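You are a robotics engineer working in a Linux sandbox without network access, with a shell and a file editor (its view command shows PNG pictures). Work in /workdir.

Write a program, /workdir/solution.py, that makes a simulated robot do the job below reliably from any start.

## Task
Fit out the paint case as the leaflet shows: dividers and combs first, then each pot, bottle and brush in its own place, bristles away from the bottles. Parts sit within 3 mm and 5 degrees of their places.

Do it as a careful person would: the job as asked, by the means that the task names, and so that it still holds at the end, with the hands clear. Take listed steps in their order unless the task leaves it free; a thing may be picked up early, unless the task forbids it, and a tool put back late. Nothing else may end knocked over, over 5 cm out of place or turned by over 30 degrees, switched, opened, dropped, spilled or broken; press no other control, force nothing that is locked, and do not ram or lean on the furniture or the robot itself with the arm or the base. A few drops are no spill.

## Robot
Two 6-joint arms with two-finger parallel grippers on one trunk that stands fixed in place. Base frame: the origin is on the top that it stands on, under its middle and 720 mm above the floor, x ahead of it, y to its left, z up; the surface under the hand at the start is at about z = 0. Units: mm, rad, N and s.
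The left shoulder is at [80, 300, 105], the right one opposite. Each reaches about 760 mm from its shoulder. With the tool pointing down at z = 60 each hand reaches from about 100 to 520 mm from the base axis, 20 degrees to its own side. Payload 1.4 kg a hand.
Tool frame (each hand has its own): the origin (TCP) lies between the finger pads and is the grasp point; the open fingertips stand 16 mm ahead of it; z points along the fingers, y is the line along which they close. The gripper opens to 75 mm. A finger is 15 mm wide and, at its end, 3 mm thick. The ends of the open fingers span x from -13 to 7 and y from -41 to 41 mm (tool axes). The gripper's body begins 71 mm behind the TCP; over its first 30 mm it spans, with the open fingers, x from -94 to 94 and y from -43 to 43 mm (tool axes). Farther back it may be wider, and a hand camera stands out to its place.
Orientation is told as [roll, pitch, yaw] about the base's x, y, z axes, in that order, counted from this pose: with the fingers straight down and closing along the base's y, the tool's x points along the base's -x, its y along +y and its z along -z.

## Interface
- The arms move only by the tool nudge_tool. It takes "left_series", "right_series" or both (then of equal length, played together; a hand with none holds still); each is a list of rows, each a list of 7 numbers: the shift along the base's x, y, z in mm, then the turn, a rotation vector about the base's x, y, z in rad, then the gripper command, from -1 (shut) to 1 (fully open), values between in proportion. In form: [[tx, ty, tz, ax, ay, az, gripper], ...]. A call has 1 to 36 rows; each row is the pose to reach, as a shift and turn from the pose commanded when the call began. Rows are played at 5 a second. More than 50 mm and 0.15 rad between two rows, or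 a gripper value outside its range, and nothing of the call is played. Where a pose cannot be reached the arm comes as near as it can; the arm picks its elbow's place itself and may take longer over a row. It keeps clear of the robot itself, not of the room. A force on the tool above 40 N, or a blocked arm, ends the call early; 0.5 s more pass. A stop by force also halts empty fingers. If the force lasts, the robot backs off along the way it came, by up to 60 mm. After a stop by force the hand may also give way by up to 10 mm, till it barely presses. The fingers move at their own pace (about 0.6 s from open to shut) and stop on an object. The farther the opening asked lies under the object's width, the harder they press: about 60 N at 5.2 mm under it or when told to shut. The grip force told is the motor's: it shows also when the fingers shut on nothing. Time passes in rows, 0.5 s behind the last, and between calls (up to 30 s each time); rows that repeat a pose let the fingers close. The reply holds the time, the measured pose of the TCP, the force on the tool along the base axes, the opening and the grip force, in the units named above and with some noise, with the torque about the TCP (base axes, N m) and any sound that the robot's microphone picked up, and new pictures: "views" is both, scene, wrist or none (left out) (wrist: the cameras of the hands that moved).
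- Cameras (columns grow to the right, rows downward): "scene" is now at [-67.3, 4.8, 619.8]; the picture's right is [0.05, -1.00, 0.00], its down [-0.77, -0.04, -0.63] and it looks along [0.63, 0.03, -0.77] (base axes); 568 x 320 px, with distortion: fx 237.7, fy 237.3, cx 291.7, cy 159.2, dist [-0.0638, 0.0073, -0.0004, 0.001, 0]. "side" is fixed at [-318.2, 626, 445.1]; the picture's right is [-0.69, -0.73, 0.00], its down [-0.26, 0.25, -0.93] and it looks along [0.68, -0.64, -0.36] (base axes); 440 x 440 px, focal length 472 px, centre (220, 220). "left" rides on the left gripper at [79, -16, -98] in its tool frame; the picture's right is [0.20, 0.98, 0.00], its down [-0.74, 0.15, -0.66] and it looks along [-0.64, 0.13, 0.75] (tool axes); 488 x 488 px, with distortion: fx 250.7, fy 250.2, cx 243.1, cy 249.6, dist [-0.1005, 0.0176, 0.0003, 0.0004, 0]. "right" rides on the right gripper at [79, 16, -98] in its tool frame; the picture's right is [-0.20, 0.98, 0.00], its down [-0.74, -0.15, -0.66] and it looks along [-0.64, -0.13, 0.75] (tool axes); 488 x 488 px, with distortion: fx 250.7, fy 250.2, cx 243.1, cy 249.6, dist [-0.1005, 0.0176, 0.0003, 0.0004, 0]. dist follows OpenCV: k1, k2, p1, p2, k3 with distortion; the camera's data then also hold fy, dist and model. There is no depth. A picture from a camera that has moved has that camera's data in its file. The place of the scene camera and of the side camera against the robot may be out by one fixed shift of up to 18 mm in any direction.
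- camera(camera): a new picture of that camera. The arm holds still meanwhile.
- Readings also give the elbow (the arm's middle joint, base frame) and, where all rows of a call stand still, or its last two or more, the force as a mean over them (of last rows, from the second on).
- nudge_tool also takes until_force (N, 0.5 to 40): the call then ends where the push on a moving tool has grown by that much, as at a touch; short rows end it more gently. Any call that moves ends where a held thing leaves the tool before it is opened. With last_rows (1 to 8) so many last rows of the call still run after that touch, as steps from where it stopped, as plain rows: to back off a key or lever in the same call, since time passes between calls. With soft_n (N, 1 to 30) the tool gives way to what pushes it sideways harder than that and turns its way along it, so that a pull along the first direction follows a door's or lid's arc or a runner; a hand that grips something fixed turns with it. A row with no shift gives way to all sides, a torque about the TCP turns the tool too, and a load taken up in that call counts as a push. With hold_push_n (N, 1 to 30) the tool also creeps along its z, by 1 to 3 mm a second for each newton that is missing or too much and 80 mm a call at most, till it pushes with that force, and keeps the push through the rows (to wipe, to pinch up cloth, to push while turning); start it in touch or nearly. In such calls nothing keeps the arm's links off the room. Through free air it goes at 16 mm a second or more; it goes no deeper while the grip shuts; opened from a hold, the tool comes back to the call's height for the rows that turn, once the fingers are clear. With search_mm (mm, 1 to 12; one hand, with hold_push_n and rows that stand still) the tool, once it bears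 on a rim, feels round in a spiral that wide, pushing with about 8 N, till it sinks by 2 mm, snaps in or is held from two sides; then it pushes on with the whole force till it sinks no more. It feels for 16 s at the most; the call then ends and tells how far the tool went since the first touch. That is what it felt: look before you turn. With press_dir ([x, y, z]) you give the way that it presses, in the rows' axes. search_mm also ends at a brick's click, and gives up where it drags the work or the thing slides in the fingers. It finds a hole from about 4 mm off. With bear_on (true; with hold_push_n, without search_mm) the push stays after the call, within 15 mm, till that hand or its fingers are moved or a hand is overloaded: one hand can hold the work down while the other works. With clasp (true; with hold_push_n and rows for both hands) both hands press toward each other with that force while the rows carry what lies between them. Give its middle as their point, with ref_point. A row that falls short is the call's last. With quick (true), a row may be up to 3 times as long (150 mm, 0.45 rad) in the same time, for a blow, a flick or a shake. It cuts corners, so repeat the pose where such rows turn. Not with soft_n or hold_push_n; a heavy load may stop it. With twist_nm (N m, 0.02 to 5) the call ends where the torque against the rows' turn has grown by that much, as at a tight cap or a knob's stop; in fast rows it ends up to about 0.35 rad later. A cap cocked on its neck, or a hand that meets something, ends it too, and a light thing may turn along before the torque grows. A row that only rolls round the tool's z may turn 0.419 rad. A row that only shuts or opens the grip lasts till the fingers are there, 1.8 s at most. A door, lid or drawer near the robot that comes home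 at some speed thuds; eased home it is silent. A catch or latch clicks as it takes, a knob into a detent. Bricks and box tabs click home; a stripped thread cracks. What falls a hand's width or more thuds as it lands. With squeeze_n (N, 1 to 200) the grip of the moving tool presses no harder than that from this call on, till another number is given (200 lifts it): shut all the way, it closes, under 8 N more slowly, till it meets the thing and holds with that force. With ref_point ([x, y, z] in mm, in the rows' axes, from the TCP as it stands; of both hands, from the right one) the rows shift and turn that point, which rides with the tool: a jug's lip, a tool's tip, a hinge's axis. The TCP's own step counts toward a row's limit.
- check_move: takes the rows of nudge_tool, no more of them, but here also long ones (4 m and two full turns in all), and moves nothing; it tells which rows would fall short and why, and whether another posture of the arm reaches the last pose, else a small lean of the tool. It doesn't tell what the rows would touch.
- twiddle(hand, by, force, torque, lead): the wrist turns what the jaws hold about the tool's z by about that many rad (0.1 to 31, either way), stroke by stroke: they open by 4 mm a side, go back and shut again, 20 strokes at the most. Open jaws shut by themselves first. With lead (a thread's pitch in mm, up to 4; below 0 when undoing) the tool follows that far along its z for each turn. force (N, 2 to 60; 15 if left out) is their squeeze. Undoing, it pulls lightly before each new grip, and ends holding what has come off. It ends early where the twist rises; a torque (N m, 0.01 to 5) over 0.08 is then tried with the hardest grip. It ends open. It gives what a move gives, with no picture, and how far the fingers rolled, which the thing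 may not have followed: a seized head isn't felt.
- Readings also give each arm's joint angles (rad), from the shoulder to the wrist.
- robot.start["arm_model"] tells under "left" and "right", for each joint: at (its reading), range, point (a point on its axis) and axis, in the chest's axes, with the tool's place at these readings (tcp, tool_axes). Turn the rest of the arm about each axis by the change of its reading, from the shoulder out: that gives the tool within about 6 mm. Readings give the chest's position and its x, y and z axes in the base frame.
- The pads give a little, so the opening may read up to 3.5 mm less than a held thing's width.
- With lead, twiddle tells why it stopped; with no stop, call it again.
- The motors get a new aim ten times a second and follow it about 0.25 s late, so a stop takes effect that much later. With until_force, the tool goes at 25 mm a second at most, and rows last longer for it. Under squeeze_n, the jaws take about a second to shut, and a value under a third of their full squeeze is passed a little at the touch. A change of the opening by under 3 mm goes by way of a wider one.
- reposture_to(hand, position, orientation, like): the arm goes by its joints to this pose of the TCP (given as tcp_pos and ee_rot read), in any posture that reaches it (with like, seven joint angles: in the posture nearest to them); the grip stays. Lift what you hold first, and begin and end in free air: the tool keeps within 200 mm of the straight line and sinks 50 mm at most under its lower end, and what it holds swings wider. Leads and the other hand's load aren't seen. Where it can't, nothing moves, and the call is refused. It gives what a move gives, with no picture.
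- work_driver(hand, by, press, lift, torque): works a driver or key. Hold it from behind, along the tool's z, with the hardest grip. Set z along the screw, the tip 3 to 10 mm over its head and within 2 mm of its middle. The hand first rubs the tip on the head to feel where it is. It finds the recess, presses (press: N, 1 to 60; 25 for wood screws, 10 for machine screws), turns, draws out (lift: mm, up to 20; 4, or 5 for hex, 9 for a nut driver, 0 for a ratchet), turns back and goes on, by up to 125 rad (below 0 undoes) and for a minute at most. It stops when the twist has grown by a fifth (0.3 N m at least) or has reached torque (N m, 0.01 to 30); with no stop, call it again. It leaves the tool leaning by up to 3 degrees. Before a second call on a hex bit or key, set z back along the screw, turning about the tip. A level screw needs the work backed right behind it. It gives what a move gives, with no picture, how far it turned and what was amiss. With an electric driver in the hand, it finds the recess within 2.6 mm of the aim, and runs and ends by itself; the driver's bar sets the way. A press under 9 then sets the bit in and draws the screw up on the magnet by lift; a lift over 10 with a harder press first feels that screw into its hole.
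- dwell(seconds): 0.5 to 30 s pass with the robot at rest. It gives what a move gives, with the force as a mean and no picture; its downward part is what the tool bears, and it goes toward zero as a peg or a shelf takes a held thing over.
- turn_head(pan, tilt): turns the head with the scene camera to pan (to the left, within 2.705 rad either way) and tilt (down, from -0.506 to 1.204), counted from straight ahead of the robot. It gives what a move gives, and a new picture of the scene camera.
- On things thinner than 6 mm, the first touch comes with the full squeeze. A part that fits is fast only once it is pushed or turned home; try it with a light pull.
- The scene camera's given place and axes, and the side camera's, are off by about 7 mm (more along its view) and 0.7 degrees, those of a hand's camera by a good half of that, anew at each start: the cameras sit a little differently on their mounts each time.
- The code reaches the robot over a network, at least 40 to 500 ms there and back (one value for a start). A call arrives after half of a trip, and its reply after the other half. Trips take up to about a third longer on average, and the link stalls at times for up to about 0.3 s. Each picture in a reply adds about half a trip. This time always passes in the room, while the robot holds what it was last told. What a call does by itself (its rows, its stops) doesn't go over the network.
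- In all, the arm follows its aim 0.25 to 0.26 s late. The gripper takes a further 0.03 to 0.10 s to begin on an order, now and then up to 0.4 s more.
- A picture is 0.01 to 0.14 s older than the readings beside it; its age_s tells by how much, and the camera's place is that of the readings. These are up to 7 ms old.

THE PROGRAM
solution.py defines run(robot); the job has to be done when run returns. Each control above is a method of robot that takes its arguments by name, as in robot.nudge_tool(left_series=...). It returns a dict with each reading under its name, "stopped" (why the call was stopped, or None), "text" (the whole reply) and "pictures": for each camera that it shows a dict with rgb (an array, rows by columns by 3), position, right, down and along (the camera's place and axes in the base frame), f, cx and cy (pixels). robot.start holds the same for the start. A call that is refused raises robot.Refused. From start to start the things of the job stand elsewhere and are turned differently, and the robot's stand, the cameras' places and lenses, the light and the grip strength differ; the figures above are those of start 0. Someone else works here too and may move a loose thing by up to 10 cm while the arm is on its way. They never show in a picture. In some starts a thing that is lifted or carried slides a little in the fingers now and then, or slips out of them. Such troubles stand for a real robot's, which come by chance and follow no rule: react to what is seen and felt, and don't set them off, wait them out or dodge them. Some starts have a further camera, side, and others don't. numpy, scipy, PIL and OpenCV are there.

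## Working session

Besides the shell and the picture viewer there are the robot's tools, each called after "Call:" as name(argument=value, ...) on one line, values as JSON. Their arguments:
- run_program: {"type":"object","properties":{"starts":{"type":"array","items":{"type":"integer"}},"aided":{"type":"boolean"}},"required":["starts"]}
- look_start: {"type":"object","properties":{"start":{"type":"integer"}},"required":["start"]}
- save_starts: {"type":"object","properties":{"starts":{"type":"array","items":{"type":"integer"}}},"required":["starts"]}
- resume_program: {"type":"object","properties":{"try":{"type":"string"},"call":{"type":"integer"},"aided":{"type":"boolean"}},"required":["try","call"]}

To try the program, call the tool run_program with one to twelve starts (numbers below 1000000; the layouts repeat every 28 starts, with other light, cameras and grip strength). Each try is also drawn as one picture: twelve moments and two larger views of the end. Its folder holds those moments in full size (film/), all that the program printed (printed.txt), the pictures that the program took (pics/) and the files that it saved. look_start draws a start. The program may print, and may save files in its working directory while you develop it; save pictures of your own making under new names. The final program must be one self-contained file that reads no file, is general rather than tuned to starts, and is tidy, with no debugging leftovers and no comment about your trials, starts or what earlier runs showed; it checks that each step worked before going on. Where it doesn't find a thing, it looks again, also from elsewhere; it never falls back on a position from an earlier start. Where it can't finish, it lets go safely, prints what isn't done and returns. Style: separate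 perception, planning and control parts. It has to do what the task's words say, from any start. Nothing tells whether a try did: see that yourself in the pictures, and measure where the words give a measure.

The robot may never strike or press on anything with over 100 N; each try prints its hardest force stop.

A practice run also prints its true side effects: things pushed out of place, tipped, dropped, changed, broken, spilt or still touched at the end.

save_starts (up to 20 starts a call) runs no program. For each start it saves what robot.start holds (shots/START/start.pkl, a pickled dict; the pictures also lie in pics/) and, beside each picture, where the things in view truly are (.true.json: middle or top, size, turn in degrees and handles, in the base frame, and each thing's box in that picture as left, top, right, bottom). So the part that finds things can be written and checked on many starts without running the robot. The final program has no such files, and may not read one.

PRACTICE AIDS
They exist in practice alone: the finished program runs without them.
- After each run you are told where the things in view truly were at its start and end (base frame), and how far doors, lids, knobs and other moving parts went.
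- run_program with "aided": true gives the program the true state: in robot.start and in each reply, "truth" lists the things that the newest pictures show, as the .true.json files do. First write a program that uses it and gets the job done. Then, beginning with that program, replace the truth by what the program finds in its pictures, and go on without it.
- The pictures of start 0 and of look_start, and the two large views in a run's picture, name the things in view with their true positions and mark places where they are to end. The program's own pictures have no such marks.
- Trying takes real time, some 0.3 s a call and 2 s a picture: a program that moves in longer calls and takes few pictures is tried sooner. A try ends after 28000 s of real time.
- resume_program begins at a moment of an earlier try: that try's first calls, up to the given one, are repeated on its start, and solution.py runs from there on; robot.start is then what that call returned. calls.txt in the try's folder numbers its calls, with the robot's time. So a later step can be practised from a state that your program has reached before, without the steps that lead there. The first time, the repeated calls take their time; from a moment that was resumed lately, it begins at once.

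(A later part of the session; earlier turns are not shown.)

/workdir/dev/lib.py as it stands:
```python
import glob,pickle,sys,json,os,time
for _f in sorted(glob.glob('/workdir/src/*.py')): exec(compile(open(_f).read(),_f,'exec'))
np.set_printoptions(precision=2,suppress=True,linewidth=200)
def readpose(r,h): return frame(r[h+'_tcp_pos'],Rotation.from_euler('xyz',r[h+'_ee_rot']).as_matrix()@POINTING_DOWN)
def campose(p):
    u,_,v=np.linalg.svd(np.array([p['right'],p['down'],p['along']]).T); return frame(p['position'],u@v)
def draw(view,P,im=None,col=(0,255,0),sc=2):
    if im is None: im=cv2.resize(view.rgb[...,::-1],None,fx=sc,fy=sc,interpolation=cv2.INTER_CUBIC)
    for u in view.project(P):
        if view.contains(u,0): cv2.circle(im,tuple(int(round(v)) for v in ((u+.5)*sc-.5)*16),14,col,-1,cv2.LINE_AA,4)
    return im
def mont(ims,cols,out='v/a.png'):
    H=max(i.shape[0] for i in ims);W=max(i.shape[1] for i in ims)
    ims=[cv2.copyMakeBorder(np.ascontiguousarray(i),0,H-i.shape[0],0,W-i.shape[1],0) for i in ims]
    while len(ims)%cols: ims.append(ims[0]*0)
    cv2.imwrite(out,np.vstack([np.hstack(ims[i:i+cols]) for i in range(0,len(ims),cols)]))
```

```bash
cd /workdir; cat src/55* src/60*
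```

```text
# =============================================================================
# Perception: what stands where
# =============================================================================

AREA = ((-20, 620), (-650, 900))
SAME = np.eye(4)
ANY_BRUSH = brush_shape()


def convincing(sighting):
    """Whether a sighting from a hand's camera can be acted on."""
    return sighting.edges > 0.55 and sighting.score > 1.1


class World:
    """All that is known of the things."""

    def __init__(self):
        self.case, self.leaflet = Thing("case", CASE), Thing("leaflet", LEAFLET_ROOM)
        self.stand, self.rack = Thing("stand", STAND, 2), Thing("divider rack", RACK, 2)
        self.brush_rack = Thing("brush rack", BRUSH_RACK)
        self.parts, self.decoys = leaflet_parts(), []
        self.things = [self.case, self.leaflet, self.rack, self.stand, self.brush_rack, *self.parts]
        for kind, holder, seats in (("long", self.stand, [planar(0, 0, 0, 5)]), ("brush", self.brush_rack, BRUSH_SEATS),
                                    ("short", self.rack, [planar(0, y, 0, 5) for y in RACK_SLOTS])):
            for part, seat in zip(self.of_kind(kind), seats):
                part.holder, part.seat = holder, seat

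    def of_kind(self, kind):
        return [part for part in self.parts if part.kind == kind]

    def contents(self, holder):
        return [part for part in self.parts if part.holder is holder]

    def assembly(self, thing, without=None):
        """The shape of a thing with all that it holds. The order of the brushes on their rack is left open."""
        members = [(ANY_BRUSH if thing is self.brush_rack else part.shape, part.seat)
                   for part in self.contents(thing) if part is not without]
        return Group([(thing.shape, SAME), *members]) if members else thing.shape

    def solids(self, without=()):
        return [(thing.shape, thing.pose) for thing in self.things if thing.known and thing not in without]

    def standing(self):
        return [thing for thing in self.things if thing.holder is None]

    def survey(self, view, close=False):
        """Looks for the things that aren't known, in a picture from the head or a close one from a hand."""
        for shape, pose in () if close else self.decoys:
            view.cover(shape, pose)
        for thing in self.things:
            if thing.known:
                view.cover(LEAFLET if thing is self.leaflet else thing.shape, thing.pose)
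        later = {"bottle": 1, "comb": 2}
        for thing in sorted(self.missing(), key=lambda thing: later.get(thing.kind, 0)):
            if thing is self.leaflet and not self.case.known:
                continue
            if thing is self.leaflet:
                shape = LEAFLET
                sighting = best_of([locate(view, shape, self.case.pose @ planar(135, y), (20, 30, 3, 0.003, 0.02, 0.06))
                                    for y in (0, -60)])
            else:
                shape = self.assembly(thing)
                sighting = hunt(view, shape, 0, thing.turns, AREA)
            if sighting.edges > 0.7 and sighting.score > 1.45 if close else sighting.score > 1.15:
                note("found", thing.name, sighting.pose[:3, 3], sighting.edges, sighting.score)
                self.stand_up(thing, sighting.pose)
                view.cover(shape, sighting.pose)

    def stand_up(self, thing, pose):
        """Notes a thing as standing on the table; of a rack's two turns, the one that faces away from the robot."""
        pose = levelled(pose, 0)
        thing.put(pose @ planar(0, 0, np.pi) if thing is self.rack and pose[0, 0] < 0 else pose)

    def sort_brushes(self, view):
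        """Tells by their colours where the brushes lie on their rack, and which way round."""
        rack, brushes = self.brush_rack, self.contents(self.brush_rack)
        flip = twist(np.array([0, 0, 0, 0, 0, np.pi]), BRUSH_RACK.middle)
        jitter = RANDOM.normal(size=(100, 6)) * (3, 1, 1, 0, 0, 0.01)

        def merit(brush, seat):
            pattern = Pattern(view, brush.shape, rack.pose @ seat)
            return sum(pattern.score(jitter, 0)).max() if pattern.enough else 0.0

        options = {(brush, k): max(((merit(brush, way), way) for way in (seat, flip @ BRUSH_SEATS[-1 - k])),
                                   key=lambda option: option[0])
                   for brush in brushes for k, seat in enumerate(BRUSH_SEATS)}
        order = max(itertools.permutations(range(len(BRUSH_SEATS)), len(brushes)),
                    key=lambda slots: sum(options[pair][0] for pair in zip(brushes, slots)))
        for pair in zip(brushes, order):
            pair[0].seat = options[pair][1]
        note("brushes", order, np.array([[options[b, y][0] for y in range(4)] for b in brushes]).ravel(), [b.seat[0, 0] for b in brushes])

    def free_places(self, part):
        taken = [other.place for other in self.contents(self.case) if other is not part]
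        return [place for place in part.places if all(norm((place - other)[:3, 3]) > 1 for other in taken)]

    def missing(self):
        return [thing for thing in self.standing() if not thing.known]

    def correct(self, case):
        """Moves all that stands on the table along with a better pose of the case."""
        change = case @ inverse(self.case.pose)
        change = frame(apply(change, self.case.pose[:3, 3]) - self.case.pose[:3, 3])
        for thing in self.standing():
            if thing.known:
                thing.put(change @ thing.pose)
        self.case.put(case)


# =============================================================================
# Planning: room to move
# =============================================================================

AMPLE = 40.0
FINGER_BULK = {side: shape.cloud(6) for side, shape in FINGERS.items()}
PALM_BULK = PALM.cloud(18)
TUCKED = np.array([0, 0.05, 1.55, 1.4, np.pi / 2, 0])
RESTING = TUCKED - 1.2 * np.eye(6)[0]
PARKED = np.array([-2.2, 0.5, 1.15, 1.4, np.pi / 2, 0])


class Room:
    """Tells how far an arm, with its load, keeps from everything else."""

    def __init__(self, world, arm, opening, load=None, seat=None, without=()):
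        self.arm = arm
        other = arm.other
        solids = [*world.solids([load, *without]), (TRUNK, SAME), (WALL, SAME), (SHOULDER[arm.hand], SAME),
                  (SHOULDER_ROOM[other.hand], SAME), (arm_shape(other.q, other.hand), SAME)]
        self.solids = [(shape, inverse(pose), apply(pose, shape.middle), shape is SHOULDER[arm.hand])
                       for shape, pose in solids]
        camera = CAMERA_MOUNT[arm.hand][:3, 3]
        bracket = np.linspace(camera + (3, 0, -3), (0, 0, -110), 4)
        plain = [points + side * opening / 2 * Y for side, points in FINGER_BULK.items()] + [PALM_BULK]
        if load:
            plain.append(apply(seat, load.bulk))
        self.points = np.vstack([bracket, *plain])
        self.radii = np.r_[[20.0] * len(bracket), np.zeros(len(self.points) - len(bracket))]

    def at(self, q):
        joints = chain(q, self.arm.hand)[1]
        links = np.vstack([np.linspace(joints[2], joints[3], 5), joints[4]])
        points = np.vstack([apply(self.arm.calibration.tool(q), self.points), links])
        radii = np.r_[self.radii, [42.0] * len(links)]
        least = min(AMPLE, (points[:, 2] - radii).min())
        for shape, back, middle, own in self.solids:
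            near = norm(points - middle) - radii < shape.radius + least
            near[-len(links):] &= not own
            if near.any():
                least = min(least, (shape.distance(apply(back, points[near])) - radii[near]).min())
        return least

    def along(self, postures):
        return min(self.at(q) for q in postures)


def steps_between(a, b, hand, shift, turn):
    """Postures from a (left out) to b, no farther apart at the tool than shift and turn."""
    poses = [forward(q, hand) for q in np.linspace(a, b, 7)]
    motions = np.array([difference(*pair) for pair in zip(poses, poses[1:])])
    count = int(6 * max(norm(motions[:, :3]).max() / shift, norm(motions[:, 3:]).max() / turn)) + 1
    return list(np.linspace(a, b, count + 1)[1:])


def plan_route(room, goal):
    """Postures that lead from where the arm is to the goal: the shortest way that is clear, or else None."""
    start, hand, shoulder = room.arm.q, room.arm.hand, np.eye(6)[1]
    routes = [[start, goal]]
    for lift in (0.12, 0.25, 0.4):
        routes.append([start, start - lift * shoulder, goal - lift * shoulder, goal])
    for lift in (0.12, 0.25, 0.4):
        tucks = [np.r_[q[0], TUCKED[1:]] - lift * shoulder for q in (start, goal)]
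        routes.append([start, start - lift * shoulder, *tucks, goal - lift * shoulder, goal])
    ends = np.array([room.at(start), room.at(goal)])
    end_points = np.array([forward(q, hand)[:3, 3] for q in (start, goal)])
    shortfalls = []
    for route in routes:
        postures = [q for a, b in zip(route, route[1:]) for q in steps_between(a, b, hand, 20, 0.08)]
        wanted = [min(25, (ends + 0.15 * norm(end_points - forward(q, hand)[:3, 3])).min() - 2) for q in postures]
        shortfalls.append(max(want - room.at(q) for want, q in zip(wanted, postures)))
        if shortfalls[-1] <= 0:
            break
    return routes[int(np.argmin(shortfalls))][1:] if min(shortfalls) < 12 else None


# =============================================================================
# Planning: viewpoints, grips and stances
# =============================================================================

LEANS = (0.15, 0.0, 0.3, 0.45, 0.6, -0.2)
LOOK_BACK = 60.0
HOVER = 30.0
FINGER_GAP = 7.0
LIFT = 25.0
RELAY_COST = 3.0
Transfer = collections.namedtuple("Transfer", "cost arm grip source target relay")
NO_TRANSFER = Transfer(np.inf, None, None, None, None, False)


def strain(q):
    """How awkward a posture is; infinite where it is out of reach."""
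    margin = joint_margin(q)
    if margin < 0.06:
        return np.inf
    return 10 * max(0.0, 0.3 - margin) ** 2 + 0.1 * abs(q[5]) + 0.2 * abs(q[4] - np.pi / 2) + 2 * max(0.0, q[0] - 1.2)


def backed_off(tool, distance):
    return tool @ frame(-distance * Z)


def viewpoints(world, arm, points, count, distance):
    """Differing postures, well clear of everything, in which the hand's camera sees the points from about so far."""
    room, mount = Room(world, arm, FULL_OPENING), arm.calibration.mount
    base, middle = arm.base * (1, 1, 0), points.mean(0)
    azimuth, span = np.arctan2(*(middle - base)[1::-1]), norm(middle - base)
    gripper, found = gripper_shape(FULL_OPENING), []
    for _ in range(900):
        radius = np.clip(span + RANDOM.uniform(-170, 30), 230, 520)
        position = base + radius * circle(1, azimuth + RANDOM.normal() * 0.2)[0] + RANDOM.uniform(125, 230) * Z
        tool = hand_pose(position, np.arctan2(*(middle - position)[1::-1]) + RANDOM.normal() * 0.5,
                         RANDOM.uniform(-0.1, 0.7), RANDOM.normal() * 0.2)
        q = arm.calibration.joints(tool)
        if joint_margin(q) > 0.12:
            local = apply(inverse(tool @ mount), points)
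            seen = (np.abs(local[:, :2]) < 0.9 * local[:, 2:]).all(1)
            seen &= ~gripper.hides(mount[:3, 3], apply(inverse(tool), points), 3.0)
            found.append((seen.mean() * min(1.0, distance / norm(local).mean()), q))
    chosen = []
    while found and len(chosen) < count:
        merits = [merit * min([0.7] + [norm(q - other) for other in chosen]) for merit, q in found]
        q = found.pop(int(np.argmax(merits)))[1]
        if room.at(q) > 30:
            chosen.append(q)
    return chosen


def grips_of(part):
    """The ways to grip a part: their costs, and the tool's pose in the part's frame."""
    return [(cost + 2 * (lean - LEANS[0]) ** 2, hand_pose(point, yaw, lean))
            for point, cost in part.grips.items() for yaw in (0, np.pi)[:2 - part.round] for lean in LEANS]


def best_stance(room, part, course, grip):
    """The cost and the best turn of a course of a part, which is gripped or let go at the course's first pose."""
    costs = []
    for symmetry in part.symmetries:
        tools = [pose @ symmetry @ grip for pose in course]
        if strain(room.arm.calibration.joints(tools[0])) < np.inf:
            postures = [room.arm.calibration.joints(tool) for tool in (backed_off(tools[0], LOOK_BACK), *tools)]
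            cost = max(map(strain, postures)) + sum(norm(postures[1] - snag) < 0.25 for snag in room.arm.snags)
            costs.append((cost, course[0] @ symmetry, postures))
    best = (np.inf, None)
    for cost, pose, postures in sorted(costs, key=lambda row: row[0]):
        if cost >= best[0]:
            break
        clear = room.along([*postures, *np.linspace(postures[0], postures[1], 5)[2:4]])
        cost += np.inf if clear < 0.2 else 0.04 * max(0.0, 8 - clear) ** 2
        best = min(best, (cost, pose), key=lambda row: row[0])
    return best


class MovePlanner:
    """Chooses the arm, the grip and the stances that bring a part to its place, or to a spot on the way."""

    def __init__(self, world, arms, part):
        self.world, self.part = world, part
        self.rooms = {arm: Room(world, arm, part.width + 2 * FINGER_GAP, without=[part]) for arm in arms}
        self.ways = sorted(((cost, arm, grip) for arm in arms for cost, grip in grips_of(part)), key=lambda way: way[0])

    def standing(self, arm, grip, pose):
        return best_stance(self.rooms[arm], self.part, [pose, raised(pose, LIFT)], grip)

    def fitting(self, arm, grip):
        part, case = self.part, self.world.case.pose
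        entry = way_in(part, part.place, side_of(arm, case @ part.place))[0].poses[0]
        return best_stance(self.rooms[arm], part, [case @ pose for pose in (part.place, entry, over(part, part.place))], grip)

    def direct(self):
        best = NO_TRANSFER
        for cost, arm, grip in self.ways:
            taking, source = self.standing(arm, grip, self.part.pose) if cost < best.cost else (np.inf, None)
            if cost + taking < best.cost:
                leaving, target = self.fitting(arm, grip)
                if cost + taking + leaving < best.cost:
                    best = Transfer(cost + taking + leaving, arm, grip, source, target, False)
        return best

    def relay(self):
        """A transfer to a free spot on the table from which the part can be fitted."""
        part = self.part
        ways = [way for way in self.ways if apply(way[2], FINGER_BULK[1])[:, 2].min() + part.rest > 0.3]

        def fittest(stance):
            rated = [(cost + own, arm, grip, pose) for cost, arm, grip in ways for own, pose in [stance(arm, grip)]]
            return sorted((way for way in rated if way[0] < np.inf), key=lambda way: way[0])[:5]

        def rough(spot, cost, arm, grip, _):
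            facing = planar(*spot[:2, 3], np.arctan2(*(spot[:3, 3] - arm.base)[1::-1])) if part.round else spot
            return cost + min(strain(arm.calibration.joints(raised(facing @ turn @ grip, 50))) for turn in turns)

        givers, takers = fittest(lambda arm, grip: self.standing(arm, grip, part.pose)), fittest(self.fitting)
        if not givers or not takers:
            return NO_TRANSFER
        turns = part.symmetries[:2 if part.turns == 2 else 1]
        spots = sorted(free_spots(self.world, part, 150),
                       key=lambda spot: sum(min(rough(spot, *way) for way in group) for group in (givers, takers)))
        best = NO_TRANSFER
        for spot in spots[:6]:
            onward = min(cost + self.standing(arm, grip, spot)[0] for cost, arm, grip, _ in takers)
            for cost, arm, grip, source in givers:
                leaving, target = self.standing(arm, grip, spot) if cost + onward < best.cost else (np.inf, None)
                if cost + leaving + onward < best.cost:
                    best = Transfer(cost + leaving + onward, arm, grip, source, target, True)
        return best

    def best(self):
        direct = self.direct()
        relay = NO_TRANSFER if direct.cost < RELAY_COST + 1 else self.relay()
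        return relay if relay.cost + RELAY_COST < direct.cost else direct


def free_spots(world, part, count):
    """Poses on the table in which the part would stand well clear of all else."""
    solids = [(shape, inverse(pose)) for shape, pose in [*world.solids([part]), (TRUNK, SAME)]]
    spots = []
    for x, y, yaw in RANDOM.uniform((120, -330, -np.pi), (500, 480, np.pi), (8 * count, 3)):
        pose = planar(x, y, yaw, part.rest)
        bulk = apply(pose, part.bulk[::max(1, len(part.bulk) // 30)])
        if len(spots) < count and all(shape.distance(apply(back, bulk)).min() > 35 for shape, back in solids):
            spots.append(pose)
    return spots


def turned(thing, poses):
    return [pose @ symmetry for pose in poses for symmetry in thing.symmetries]


# =============================================================================
# Planning: the way into a place
# =============================================================================

# A step leads a part through poses in the case. It has worked once the part's point at mark is no more than
# slack too high. Until then it is begun anew, moved aside by each of the shifts.
Step = collections.namedtuple("Step", "poses mark slack shifts")


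def side_of(arm, pose):
    return 1 if arm.base[1] > pose[1, 3] else -1


def over(part, place):
    return raised(place, part.mouth - place[2, 3] + HOVER)


def way_in(part, place, side):
    """The steps that lead a part well into its place; the first is in free air.

    A tight part goes in tipped, so that one edge finds the slot and the slope draws the rest after it.
    It is tipped towards the arm, whose side of the place is given. A soft arm that bears on something
    drifts outward, so the outer corner leads.
    """
    axes = levelled(place, 0) if part.kind == "bottle" else planar(*place[:2, 3])
    corner = {"long": (-2.5, 139 * side, 0), "short": (33.5, 2.5 * side, 0), "comb": (48, 6 * side, 0),
              "bottle": (16, 0, 0)}.get(part.kind, (0, 0, 0))
    foot = raised(axes, place[2, 3])

    def about_corner(motion):
        return foot @ twist(np.array(motion, float), corner) @ inverse(foot)

    def at(height, x=0.0, y=0.0, tip_x=0.0, tip_y=0.0, yaw=0.0):
        """The corner so high above the mouth and so far aside; tips lower the +x end and the arm's side."""
        return about_corner((x, side * y, part.mouth + height - place[2, 3], -side * tip_y, tip_x, side * yaw)) @ place

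    def step(*poses, mark=corner, slack=3.0, shifts=()):
        return Step(poses, apply(inverse(place) @ foot, mark), slack, shifts)

    def either_way(*motions):
        return [about_corner(size * sign * np.array(motion)) for size in (2, 4) for motion in motions for sign in (1, -1)]

    along_x, along_y = (1, 0, 0, 0, 0, 0), (0, 1, 0, 0, 0, 0)
    if part.kind == "long":
        far = (-2.5, -139 * side, 0)
        return [step(at(3, 1.2, -2.2, -0.2, 0.045)),
                step(at(-6, 1.2, -2.2, -0.2, 0.045), slack=3.5, shifts=either_way(along_x)),
                step(at(-5, 0, 1.5, -0.16, 0.025), at(-5, 0, 1.5, -0.16, -0.01, 0.005), at(-8, 0, 1, -0.06, -0.01),
                     mark=far, slack=6, shifts=either_way((0, 0, 0, 0, 0, 1 / 250))),
                step(at(-16), mark=far, slack=6)]
    if part.kind == "short":
        return [step(at(3, -2.2, -1.2, 0, 0.18)),
                step(at(-7.5, -2.2, -1.2, 0, 0.14), slack=4.2, shifts=either_way(along_y, along_x)),
                step(at(-10, -1), at(-14, 1.5), at(-24, 1), slack=4, shifts=either_way(along_x))]
    if part.kind == "comb":
        return [step(at(3, -2.5, -1.2, 0.045, 0.12)),
                step(at(-6.5, -2.5, -1.2, 0.045, 0.12), slack=4, shifts=either_way(along_y, along_x)),
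                step(at(-6.5, 2, 0, 0.045, 0.06), at(-8.5, 1.5), mark=(-48, 0, 0), slack=5,
                     shifts=either_way(along_x, (0, 0, 0, 0, 0, 0.01)))]
    if part.kind == "bottle":
        return [step(at(3, -1.5, 0, 0.1)),
                step(at(-3, -1.5, 0, 0.1), at(-11, 0.5, 0, 0.06), slack=5, shifts=either_way(along_x, along_y))]
    if part.kind == "pot":
        return [step(at(4)), step(at(-11), slack=5, shifts=either_way(along_y, along_x))]
    return [step(at(4)), step(at(-6), slack=3.5, shifts=either_way(along_x))]
```

```bash
cd /workdir; cat src/70* src/80*
```

```text
# =============================================================================
# Control: one arm
# =============================================================================

class Trouble(Exception):
    """A step didn't work out."""


def camera_pose(picture):
    u, _, v = np.linalg.svd(np.array([picture["right"], picture["down"], picture["along"]]).T)
    return frame(picture["position"], u @ v)


SHAKE = np.array([12, 28, 24, 20, 20, 16]) / 1000
FADING = (1, -0.85, 0.7, -0.55, 0.4, -0.2, 0)


class Arm:
    """Moves by joint angles. Its joints are soft springs with friction.

    A fading shake frees them from the friction, and an aim beyond a contact gives a known force.
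    """

    known = True

    def __init__(self, robot, hand):
        self.robot, self.hand, self.other = robot, hand, None
        self.calibration, self.base = Calibration(hand), apply(MIRROR[hand], ARM_BASE)
        self.read(robot.start)
        self.aim, self.opening = self.q, FULL_OPENING
        self.sag = np.zeros(6)  # aim less reading, in free air and without friction
        self.snags = []  # postures in which something went wrong

    def read(self, reply):
        turn = Rotation.from_euler("xyz", reply[f"{self.hand}_ee_rot"]).as_matrix() @ POINTING_DOWN
        self.q = joint_angles(frame(reply[f"{self.hand}_tcp_pos"], turn), self.hand)
        if self.q is None:
            self.q = np.delete(reply[f"{self.hand}_joint angles"], 2)
        self.width = reply[f"{self.hand}_width"]

    @property
    def pose(self):
        return self.calibration.tool(self.q)

    def joints(self, tool):
        q = self.calibration.joints(tool)
        if joint_margin(q) < 0.01:
            raise Trouble(f"the {self.hand} arm can't reach")
        return q

    def play(self, aims):
        while len(aims):
            here = forward(self.aim, self.hand)
            motions = np.array([difference(here, forward(q, self.hand)) for q in aims[:36]])
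            count = min(len(motions), 1 + np.argmax(np.r_[norm(motions[:, 3:]), np.inf] > 1.2))
            rows = np.c_[motions[:count], np.full(count, 2 * self.opening / FULL_OPENING - 1)]
            reply = self.robot.nudge_tool(**{f"{self.hand}_series": rows.tolist()})
            self.read(reply)
            self.aim, aims = aims[count - 1], aims[count:]
            if reply["stopped"] or "out of reach" in reply["text"]:
                self.aim = self.q + self.sag
                raise Trouble(f"the {self.hand} arm was stopped: {reply['stopped'] or 'out of reach'}")

    def swing(self, aim):
        """A shake of all the joints that moves the fingertips as little as can be."""
        swings = grid(*[(-1, 1)] * 6) * SHAKE
        return swings[np.argmin(norm(swings @ jacobian(aim, self.hand, 25 * Z)[:3].T))]

    def travel(self, route):
        """Goes through postures in free air."""
        corners = [self.aim, *(q + self.sag for q in route)]
        aims = [q for a, b in zip(corners, corners[1:]) for q in steps_between(a, b, self.hand, 44, 0.135)]
        aims = np.array([self.aim, *aims, aims[-1], aims[-1]])
        self.play([*(aims[:-2] + 2 * aims[1:-1] + aims[2:]) / 4])
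        if np.abs(route[-1] - self.q).max() > 0.06:
            self.aim = self.q + self.sag
            raise Trouble(f"the {self.hand} arm fell short")

    def line(self, tools, pace):
        """Aims that lead straight through poses, by pace mm a row."""
        corners = [forward(q, self.hand) for q in (self.aim, *(self.joints(tool) + self.sag for tool in tools))]
        aims = []
        for start, end in zip(corners, corners[1:]):
            motion = difference(start, end)
            count = int(max(norm(motion[:3]), 80 * norm(motion[3:])) / pace) + 1
            aims += [joint_angles(between(start, end, (k + 1) / count), self.hand) for k in range(count)]
        if any(q is None for q in aims):
            raise Trouble(f"the {self.hand} arm can't reach")
        return np.array(aims)

    def glide(self, *tools, pace=10.0, shake=False):
        """Goes straight through poses, with each aim ahead of its joint by the friction."""
        aims = self.line(tools, pace)
        leads = JOINT_PLAY * np.clip(np.diff(aims, axis=0, prepend=[self.aim]) / 0.003, -1, 1)
        ending = aims[-1] + np.outer(FADING, self.swing(aims[-1])) if shake else aims[-1:] + leads[-1]
        self.play([*(aims + leads), *ending])

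    def settle(self, *tools, within=1.0):
        """Brings the tool closely to a pose in free air, by way of others."""
        for _ in range(3):
            self.glide(*tools, shake=True)
            tools, miss = tools[-1:], norm(difference(tools[-1], self.pose) * (1, 1, 0.5, 50, 50, 50))
            if miss > 10:
                raise Trouble(f"something is in the {self.hand} hand's way")
            self.sag = self.sag + 0.7 * (self.aim - self.q - self.sag)
            if miss < within:
                break

    def work(self, *tools, pace=4.0, strength=0.7):
        """Goes straight through poses while shaking gently, so that a part in touch slides and doesn't jam."""
        aims = self.line(tools, pace)
        aims = np.vstack([aims, np.tile(aims[-1], (len(FADING) - 1, 1))])
        shares = np.r_[(-1.0) ** np.arange(len(aims) - len(FADING), 0, -1), FADING]
        self.play(aims + strength * np.outer(shares, self.swing(aims[-1])))

    def lower(self, tool):
        """Goes down to a pose, and beyond it till something bears the load. Gives the height above the pose."""
        for depth in (2, 5, 8):
            self.work(raised(tool, -depth))
            height = self.pose[2, 3] - tool[2, 3]
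            if height > 1.3 - depth:
                break
        return height

    def open_to(self, opening):
        self.opening = opening
        self.play([self.aim] * 2)

    def picture(self):
        reply = self.robot.camera(camera=self.hand)
        return reply["pictures"][self.hand]

    def look(self):
        return View(self.picture(), self.pose @ self.calibration.mount, [(gripper_shape(self.width), self.pose)])


# =============================================================================
# The job
# =============================================================================

ROUGHLY = (10, 10, 3, 0.01, 0.01, 0.08)
NEARLY = (4, 4, 3, 0.012, 0.012, 0.02)
FLAT_HELD = (2.5, 0.3, 0.03, 0.003, 0.0003, 0.006)
ROUND_HELD = (3, 0.3, 3, 0.003, 0.0003, 0.006)
LOOSELY_HELD = (4, 0.3, 4, 0.005, 0.06, 0.006)
IN_PLACE = (2, 2, 3, 0.03, 0.03, 0.02)
IN_SLOT = (2.5, 1, 1, 0.03, 0.01, 0.02)
ATTEMPTS = 4


def nearest(poses, pose):
    return min(poses, key=lambda other: norm(difference(other, pose) * (1, 1, 1, 100, 100, 100)))


class Job:
    def __init__(self, robot):
        self.robot, self.world = robot, World()
        self.arms = [Arm(robot, hand) for hand in HANDS]
        self.arms[0].other, self.arms[1].other = self.arms[::-1]
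        self.overseen = set()

    # ---- getting about

    def load_of(self, arm):
        return next(iter(self.world.contents(arm)), None)

    def move(self, arm, q):
        load = self.load_of(arm)
        route = plan_route(Room(self.world, arm, arm.opening, load, load and load.seat), q)
        if route is None:
            raise Trouble(f"there is no clear way for the {arm.hand} arm")
        arm.travel(route)

    def make_way_for(self, arm):
        if arm.other.q[0] > RESTING[0] + 0.1:
            self.move(arm.other, RESTING)

    def withdraw(self, arm):
        """Takes a hand, with what it still holds, up and out of the work."""
        load = self.load_of(arm)
        if load and arm.width < load.width - 3.6:
            load.holder = load.seat = load = None
        if load:
            height = RIM + 15 - apply(load.pose, load.bulk)[:, 2].min()
            if height > 0:
                arm.work(raised(arm.pose, height), pace=6)
        elif arm.pose[2, 3] < 100:
            arm.open_to(max(arm.opening, arm.width + 10))
            arm.glide(backed_off(arm.pose, LOOK_BACK))

    # ---- getting to know the table and the arms

    def survey(self):
        """Looks for the missing things with the head's camera, with the arms out of its sight."""
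        for arm in self.arms:
            if self.world.case.known:
                self.move(arm, PARKED)
            else:
                arm.travel([np.r_[q, TUCKED[1:]] for q in (arm.q[0], -1.6)] + [PARKED])
        for pan, tilt in ((0, 1.0), (0.5, 0.95), (-0.5, 0.95)):
            if self.world.missing():
                picture = self.robot.turn_head(pan=pan, tilt=tilt)["pictures"]["scene"]
                view = View(picture, camera_pose(picture))
                for shape in (TRUNK, *(arm_shape(arm.q, arm.hand) for arm in self.arms)):
                    view.cover(shape, SAME)
                self.world.survey(view)

    def views_of(self, points, count, distance=220):
        """Views of some points from well above, from a free hand."""
        arms = [arm for arm in self.arms if not self.load_of(arm)]
        arm = min(arms, key=lambda arm: abs(norm(points.mean(0) - arm.base) - 300))
        self.make_way_for(arm)
        arm.opening = FULL_OPENING
        for q in viewpoints(self.world, arm, points, count, distance):
            self.move(arm, q)
            yield arm.look()

    def sweep(self):
        """Looks for the missing things with the hands' cameras, patch by patch."""
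        for y in (100, 300, 500, 700, -100, -300, -500):
            for x in (170, 400):
                if self.world.missing():
                    for view in self.views_of(grid(*(np.linspace(*about(middle, 200), 4) for middle in (x, y)), [10]), 1):
                        self.world.survey(view, close=True)

    def calibrate(self, arm, doubt):
        world, case = self.world, self.world.case
        self.make_way_for(arm)
        for _ in range(3):
            shots, sightings = [], []
            for q in viewpoints(world, arm, apply(case.pose, CASE.edge_points[::20]), 6, 230):
                self.move(arm, q)
                shots.append((arm.q, arm.picture()))
            arm.calibration.mount = mount = fit_mount([picture for _, picture in shots], FULL_OPENING, arm.hand)
            for q, picture in shots:
                tool = arm.calibration.tool(q)
                view = View(picture, tool @ mount, [(gripper_shape(FULL_OPENING), tool)])
                sighting = locate(view, CASE, case.pose, (20, 20, 15, 0.05, 0.05, 0.05))
                if sighting.edges > 0.7:
                    sightings.append((q, inverse(view.pose) @ sighting.pose))
            if len(sightings) >= 4:
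                pose, misfits = arm.calibration.learn(sightings, case.pose, doubt)
                note("calibrated", arm.hand, len(sightings), misfits, arm.calibration.offsets * 57, difference(case.pose, pose)[[0, 1, 5]])
                if misfits.max() < 5:
                    return world.correct(pose)
            arm.calibration, doubt = Calibration(arm.hand), (15, 15, 0.02)
            case.seat = None
            self.survey()
            if not case.known:
                break
        raise Trouble(f"the {arm.hand} hand's camera doesn't find the case")

    def prepare(self):
        self.survey()
        if not self.world.case.known:
            self.sweep()
        if not self.world.case.known:
            raise Trouble("the case is nowhere to be seen")
        first, second = self.arms if self.world.case.pose[1, 3] > 0 else self.arms[::-1]
        self.calibrate(second, (15, 15, 0.02))
        self.calibrate(first, (2, 2, 0.005))
        self.sweep()

    # ---- looking

    def sight(self, view, thing, doubt, widely=False):
        """Finds a thing that stands on the table, with what it holds, in a view from a hand."""
        world = self.world
        shape, fixed = world.assembly(thing), view.blinds
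        twins = [other for other in world.parts if other.shape is thing.shape and other is not thing and other.known]
        view.blinds = fixed + world.solids([thing, *world.contents(thing), world.leaflet])
        sighting = locate(view, shape, levelled(thing.pose, 0), doubt)
        if widely or not convincing(sighting):
            for twin in twins:
                view.cover(twin.shape, twin.pose)
            area = [about(middle, 300) for middle in thing.pose[:2, 3]]
            sighting = best_of([sighting, hunt(view, shape, 0, thing.turns, area)])
        view.blinds = fixed
        if convincing(sighting):
            thing.put(nearest(turned(thing, [sighting.pose]), thing.pose))
        return convincing(sighting)

    def sight_held_by(self, view, part, doubt):
        """Finds a part in its holder."""
        fixed, holder = view.blinds, part.holder
        view.blinds = fixed + [(self.world.assembly(holder, part), holder.pose)]
        sighting = locate(view, part.shape, part.pose, doubt)
        view.blinds = fixed
        if convincing(sighting):
            part.put(sighting.pose, holder)
        return convincing(sighting)

    def sight_in_hand(self, view, part):
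        """Finds the part between the fingers. Unless it has clearly slid, what the picture tells poorly is kept."""
        doubts = (ROUND_HELD if part.round else FLAT_HELD, LOOSELY_HELD)
        firm, loose = (locate(view, part.shape, part.pose, doubt) for doubt in doubts)
        slid = loose.score > firm.score + 0.1 and (
            firm is NOTHING or norm(difference(firm.pose, loose.pose) * (0, 0, 1, 50, 50, 50)) > 3.5)
        sighting = loose if slid else firm
        if sighting.edges > 0.5:
            part.put(sighting.pose, part.holder)
        return sighting.edges > 0.5

    def look_over(self, thing):
        """Looks from well above for a thing near where it was."""
        corners = np.vstack(self.world.assembly(thing).corner_sets)
        for view in self.views_of(apply(thing.pose, corners[thinned(len(corners), 40)]), 3):
            if self.sight(view, thing, ROUGHLY, widely=True):
                if thing is self.world.brush_rack:
                    self.world.sort_brushes(view)
                self.overseen.add(thing)
                return True
        return False

    def find(self, thing):
        """Looks for a thing near where it was, and then all over the table."""
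        if thing.known and self.look_over(thing):
            return
        if thing.known:
            self.world.decoys.append((self.world.assembly(thing), thing.pose))
        thing.seat = None
        self.survey()
        self.sweep()
        if not (thing.known and self.look_over(thing)):
            raise Trouble(f"the {thing.name} is nowhere to be seen")

    # ---- picking up

    def face(self, part):
        """Brings a hand before the part and sees it from there. Gives the plan for its move."""
        world = self.world
        for _ in range(4):
            base = part.holder or part
            if not base.known or base in (world.rack, world.brush_rack) and base not in self.overseen:
                self.find(base)
            plan = MovePlanner(world, self.arms, part).best()
            note("plan", part.name, plan.arm and plan.arm.hand, plan.cost, plan.relay, plan.arm and difference(SAME, plan.grip @ frame(rotation=POINTING_DOWN)))
            if plan.arm is None:
                raise Trouble(f"the {part.name} is out of reach")
            arm = plan.arm
            self.make_way_for(arm)
            arm.opening = part.width + 2 * FINGER_GAP
            self.move(arm, arm.joints(backed_off(plan.source @ plan.grip, LOOK_BACK)))
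            view = arm.look()
            if not self.sight(view, base, ROUGHLY):
                self.find(base)
            elif part.holder and not self.sight_held_by(view, part, IN_SLOT):
                part.holder = part.seat = None
            else:
                source = nearest(turned(part, [part.pose]), plan.source)
                if norm(difference(source, plan.source) * (1, 1, 1, 50, 50, 50)) < 14:
                    return plan._replace(source=source)
        raise Trouble(f"the {part.name} can't be made out")

    def pick(self, part):
        plan = self.face(part)
        arm, tool = plan.arm, plan.source @ plan.grip
        if apply(tool, FINGER_BULK[1])[:, 2].min() - apply(part.pose, part.bulk)[:, 2].min() < 2.5 and not part.holder:
            arm.settle(backed_off(tool, 45), raised(tool, 6), within=2.0)
            arm.lower(tool)
        else:
            arm.settle(backed_off(tool, 45), tool, within=2.0)
        note("at grip", difference(tool, arm.pose) * DEG)
        arm.open_to(0)
        note("width", arm.width, difference(tool, arm.pose) * DEG)
        if not -3.6 < arm.width - part.width < 2:
            raise Trouble(f"the {part.name} wasn't gripped")
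        seat = inverse(arm.pose) @ plan.source
        part.holder, part.seat = arm, frame(seat[:3, 3] - (apply(seat, plan.grip[:3, 3]) @ Y) * Y, plan.grip[:3, :3].T)
        arm.glide(raised(arm.pose, LIFT))
        return plan

    def let_go(self, part, pose, holder):
        arm = part.holder
        arm.open_to(part.width + 2 * 5)
        part.put(pose, holder)
        arm.glide(backed_off(arm.pose, LOOK_BACK), pace=12)

    def set_down(self, part, pose):
        """Stands a held part on the table."""
        arm = part.holder
        self.move(arm, arm.joints(raised(pose @ inverse(part.seat), LIFT)))
        self.sight_in_hand(arm.look(), part)
        tool = pose @ inverse(part.seat)
        arm.settle(raised(tool, 8), within=3)
        arm.lower(tool)
        self.let_go(part, levelled(part.pose, part.rest), None)

    # ---- fitting

    def holding(self, part, pose):
        """The tool's pose that gives the held part a pose in the case."""
        return self.world.case.pose @ pose @ inverse(part.seat)

    def line_up(self, part):
        """Holds the part over its place, and sees both in one picture."""
        arm, case = part.holder, self.world.case
        for _ in range(3):
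            expected = self.holding(part, over(part, part.place))
            self.move(arm, arm.joints(expected))
            view = arm.look()
            if not self.sight_in_hand(view, part):
                raise Trouble(f"the {part.name} isn't in the hand")
            view.blinds.append((part.shape, part.pose))
            if not self.sight(view, case, ROUGHLY):
                raise Trouble("the case isn't there")
            if norm(difference(expected, self.holding(part, over(part, part.place)))[:3]) < 10:
                return

    def insert(self, part):
        arm, case = part.holder, self.world.case
        first, *steps = way_in(part, part.place, side_of(arm, case.pose @ part.place))
        start, aside = first.poses[0], SAME
        arm.settle(self.holding(part, raised(start, 10)), self.holding(part, start), within=1.3)
        note("  over", apply(inverse(case.pose) @ part.pose, first.mark) - apply(start, first.mark))
        for step in steps:
            goal = step.poses[-1]
            for shift in (SAME, *step.shifts):
                poses = step.poses if shift is SAME else (start, *step.poses)
                arm.work(*(self.holding(part, shift @ aside @ pose) for pose in poses))
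                miss = apply(inverse(case.pose) @ part.pose, step.mark) - apply(goal, step.mark)
                note("  step", [s is step for s in steps].index(True), miss, "slack", step.slack, difference(case.pose @ goal, part.pose)[3:] * 57)
                if miss[2] < step.slack:
                    start, aside = goal, between(SAME, shift, 0.6) @ aside
                    break
            else:
                raise Trouble(f"the {part.name} doesn't go in")
        height = arm.lower(self.holding(part, aside @ part.place))
        note("  home", height, difference(case.pose @ part.place, part.pose) * DEG)
        if height > 6:
            raise Trouble(f"the {part.name} sticks")

    def inspect(self, arm, part):
        """Looks at a fitted part from aside, and notes whether it sits in its place."""
        world, case = self.world, self.world.case
        room, aside = Room(world, arm, arm.opening), np.sign(CAMERA_MOUNT[arm.hand][1, 3])
        for shift in (45 * aside, -75 * aside):
            q = arm.calibration.joints(arm.pose @ frame((0, shift, -10)))
            if strain(q) < np.inf and room.at(q) > 12:
                self.move(arm, q)
                break
        view = arm.look()
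        if not self.sight(view, case, NEARLY) or not self.sight_held_by(view, part, IN_PLACE):
            note("inspected", part.name, "unseen")
            part.fitted = True
            return
        error = difference(part.place, part.seat)
        note("inspected", part.name, error * DEG)
        if norm(error[:3]) > 2.6:
            raise Trouble(f"the {part.name} isn't in its place")
        part.seat, part.fitted = part.place, True

    def attempt(self, part):
        """One try at fitting a part, from wherever it is."""
        world = self.world
        while part.holder not in self.arms:
            part.place = nearest(world.free_places(part), part.place) if part.holder is world.case else world.free_places(part)[0]
            plan = self.pick(part)
            if plan.relay:
                self.set_down(part, plan.target)
            else:
                part.place = nearest(turned(part, [part.place]), inverse(world.case.pose) @ plan.target)
        arm = part.holder
        self.line_up(part)
        checkpoint("lined up " + part.name)
        self.insert(part)
        self.let_go(part, world.case.pose @ part.place, world.case)
        self.inspect(arm, part)

    def fit(self, part):
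        for count in range(ATTEMPTS):
            try:
                for arm in self.arms if count else ():
                    arm.snags.append(arm.q)
                    self.withdraw(arm)
                self.attempt(part)
                break
            except Trouble as trouble:
                print(f"{part.name}: {trouble}")
                note("TROUBLE", part.name, trouble)
        for arm in self.arms:
            arm.snags.clear()
```

```bash
cd /workdir; cat dev/e2.py dev/hooks.py dev/build.sh dev/off.py dev/sub.py
```

```text
def run(robot):
    job = begin(robot)
    w = job.world
    try:
        job.prepare(); checkpoint('prepared')
        for part in w.parts:
            job.fit(part); checkpoint('done ' + part.name); dump()
            if not part.fitted and (part.kind == 'long' or part.holder in job.arms): break
    except Exception: traceback.print_exc()
    dump(); print('calls', CALLS[0], 'wall %.0f' % (time.time() - T0), 'unfitted', [p.name for p in w.parts if not p.fitted])


# ---------------------------------------------------------------- development hooks
import pickle, time, traceback, os
np.set_printoptions(precision=2, suppress=True, linewidth=220)
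LOGF = open('log.txt', 'w') if not globals().get('OFFLINE') else None
CALLS = [0]; REPLIES = []; T0 = time.time(); JOB = [None]
DEG = np.array([1, 1, 1, 57.3, 57.3, 57.3])
def note(*a):
    print(CALLS[0], *['%.2f' % x if isinstance(x, float) else x for x in a], file=LOGF, flush=True)
class Spy:
    def __init__(s, robot): s._r = robot; s.start = robot.start; s.Refused = robot.Refused; s._keep('start', {}, robot.start)
    def _keep(s, name, kw, r):
        r = dict(r); r['pictures'] = {k: {a: b for a, b in p.items() if a != 'rgb'} for k, p in r.get('pictures', {}).items()}
        REPLIES.append((CALLS[0], name, kw, r))
    def __getattr__(s, name):
        def call(**kw):
            t = time.time(); r = getattr(s._r, name)(**kw); CALLS[0] += 1; r['wall'] = time.time() - t; s._keep(name, kw, r)
            if r.get('stopped') or 'out of reach' in r['text'] or 'sound' in r['text'].lower(): note('!!', name, r.get('stopped'), [l for l in r['text'].split('\n') if 'reach' in l or 'sound' in l.lower()])
            return r
        return call
def state_of(job):
    ident = lambda h: None if h is None else getattr(h, 'name', None) or h.hand
    plain = lambda o, skip: {k: v for k, v in vars(o).items() if k not in skip}
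    return dict(call=CALLS[0], overseen=[t.name for t in job.overseen], things={t.name: (ident(t.holder), plain(t, ('holder', 'shape', 'symmetries', 'bulk', 'places', 'grips', 'mouth', 'width', 'kind', 'round', 'rest', 'turns'))) for t in job.world.things},
                arms={a.hand: (plain(a, ('robot', 'other', 'calibration')), dict(vars(a.calibration))) for a in job.arms})
def checkpoint(tag=''):
    pickle.dump(state_of(JOB[0]), open('state_%d.pkl' % CALLS[0], 'wb')); note('checkpoint', tag, 'wall %.0f' % (time.time() - T0))
def restore(job, st):
    if isinstance(st, str): st = pickle.load(open(st, 'rb'))
    by = {t.name: t for t in job.world.things} | {a.hand: a for a in job.arms}
    for n, (h, v) in st['things'].items():
        if n in by: vars(by[n]).update(v); by[n].holder = by.get(h)
    for h, (v, c) in st['arms'].items(): vars(by[h]).update(v); vars(by[h].calibration).update(c)
    for p in job.world.parts:
        if p.place is None: p.place = p.places[0]
    CALLS[0] = st['call']; job.overseen = {by[n] for n in st.get('overseen', ())}
LOOKS = []
_look = Arm.look
def look(self, *a, **k):
    v = _look(self, *a, **k); LOOKS.append(pickle.loads(pickle.dumps((CALLS[0], self.hand, state_of(JOB[0]))))); return v
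Arm.look = look
FITS = []
_locate = locate
def locate(view, shape, pose, doubt):
    t = time.process_time(); s = _locate(view, shape, pose, doubt)
    if view.size[0] == view.size[1]:
        names = [t.name for t in JOB[0].world.things if t.shape is (shape.members[0][0] if isinstance(shape, Group) else shape)]
        note('  locate', names[:1], 'none' if s.pose is None else 'e%.2f c%.2f s%.2f sh%.2f' % (s.edges, s.colour, s.score, s.shown),
             '' if s.pose is None else difference(np.eye(4), inverse(pose) @ s.pose) * DEG, '%.1fs' % (time.process_time() - t))
    if s.pose is not None: FITS.append((CALLS[0], s.score, view.project(apply(s.pose, visible_edges(view, shape, s.pose)[0])).astype(np.float32)))
    return s
def dump():
    pickle.dump(dict(replies=REPLIES, looks=LOOKS, fits=FITS), open('log.pkl', 'wb'))
def begin(robot, state=None):
    job = JOB[0] = Job(Spy(robot))
    if state: restore(job, '/workdir/runs/' + state)
    return job
#!/bin/bash
# dev/build.sh [experiment file]
cd /workdir
if [ -z "$1" ]; then cat src/*.py > solution.py; else cat src/*.py dev/hooks.py "$1" > solution.py; fi
python -c "compile(open('/workdir/solution.py').read(),'s','exec')" && wc -l solution.py
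# offline replay helpers
exec(open('dev/lib.py').read())
OFFLINE=True; exec(open('dev/hooks.py').read()); locate=_locate; Arm.look=_look
def note(*a): pass
class Dummy:
    Refused=Exception
    def __init__(s,start): s.start=start
class Run:
    def __init__(s,name):
        s.dir=sorted(glob.glob('/workdir/runs/'+name+'*'),key=len)[0] if not os.path.isdir('/workdir/runs/'+name) else '/workdir/runs/'+name
        s.L=pickle.load(open(s.dir+'/log.pkl','rb')); s.R={c:r for c,n,k,r in s.L['replies']}; s.K={c:(n,k) for c,n,k,r in s.L['replies']}
        s.shots=[c for c,n,kw,r in s.L['replies'] if r['pictures'] and n!='start']
        s.files=sorted(f for f in glob.glob(s.dir+'/pics/*.png') if not f.split('/')[-1].startswith('000_'))[-len(s.shots):]
        s.looks={c:(h,st) for c,h,st in s.L['looks']}
        s.job=Job(Dummy(pickle.load(open('/workdir/shots/0/start.pkl','rb')))); JOB[0]=s.job
    def picture(s,c):
        p=dict(next(iter(s.R[c]['pictures'].values()))); p['rgb']=np.ascontiguousarray(cv2.imread(s.files[s.shots.index(c)])[...,::-1]); return p
    def at(s,c):
        h,st=s.looks[c]; restore(s.job,pickle.loads(pickle.dumps(st))); arm=s.job.arms[HANDS.index(h)]; arm.picture=lambda: s.picture(c)
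        return s.job,arm,arm.look()
    def q(s,c,h):
        while h+'_tcp_pos' not in s.R[c]: c-=1
        return joint_angles(readpose(s.R[c],h),h)
def state(run,tag):
    "the job at the checkpoint with that tag"
    d='/workdir/runs/'+run
    c=[l.split()[0] for l in open(d+'/log.txt') if 'checkpoint '+tag in l][-1]
    job=Job(Dummy(pickle.load(open('/workdir/shots/0/start.pkl','rb')))); JOB[0]=job; restore(job,d+'/state_%s.pkl'%c); return job
def named(job,n): return next(t for t in job.world.things if t.name==n)
def culprit(room,q):
    joints = chain(q, room.arm.hand)[1]
    links = np.vstack([np.linspace(joints[2], joints[3], 5), joints[4]])
    points = np.vstack([apply(room.arm.calibration.tool(q), room.points), links]); radii = np.r_[room.radii, [42.0] * len(links)]
    out=[((points[:,2]-radii).min(),'table',int((points[:,2]-radii).argmin()))]
    names={id(t.shape):t.name for t in JOB[0].world.things}|{id(TRUNK):'trunk',id(WALL):'wall'}
    for shape,back,middle,own in room.solids:
        d=shape.distance(apply(back,points))-radii
        if own: d=d[:-len(links)]
        out.append((d.min(),names.get(id(shape),'own shoulder' if own else 'other arm'),int(d.argmin())))
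    d,n,i=min(out); return '%.1f %s %s'%(d,n,'cam' if i<4 else 'link' if i>=len(room.points) else room.points[i].round())
def sub(p,a,b):
    import glob
    p=glob.glob('/workdir/src/'+p+'*')[0]
    s=open(p).read(); assert s.count(a)==1,(p,a,s.count(a)); open(p,'w').write(s.replace(a,b))
def cut(p,a,b,new):
    "replace from the start of a up to the start of b"
    import glob
    p=glob.glob('/workdir/src/'+p+'*')[0]
    s=open(p).read(); assert s.count(a)==1,(p,a,s.count(a)); i=s.index(a); j=len(s) if b is None else s.index(b,i+1); open(p,'w').write(s[:i]+new+s[j:])
```

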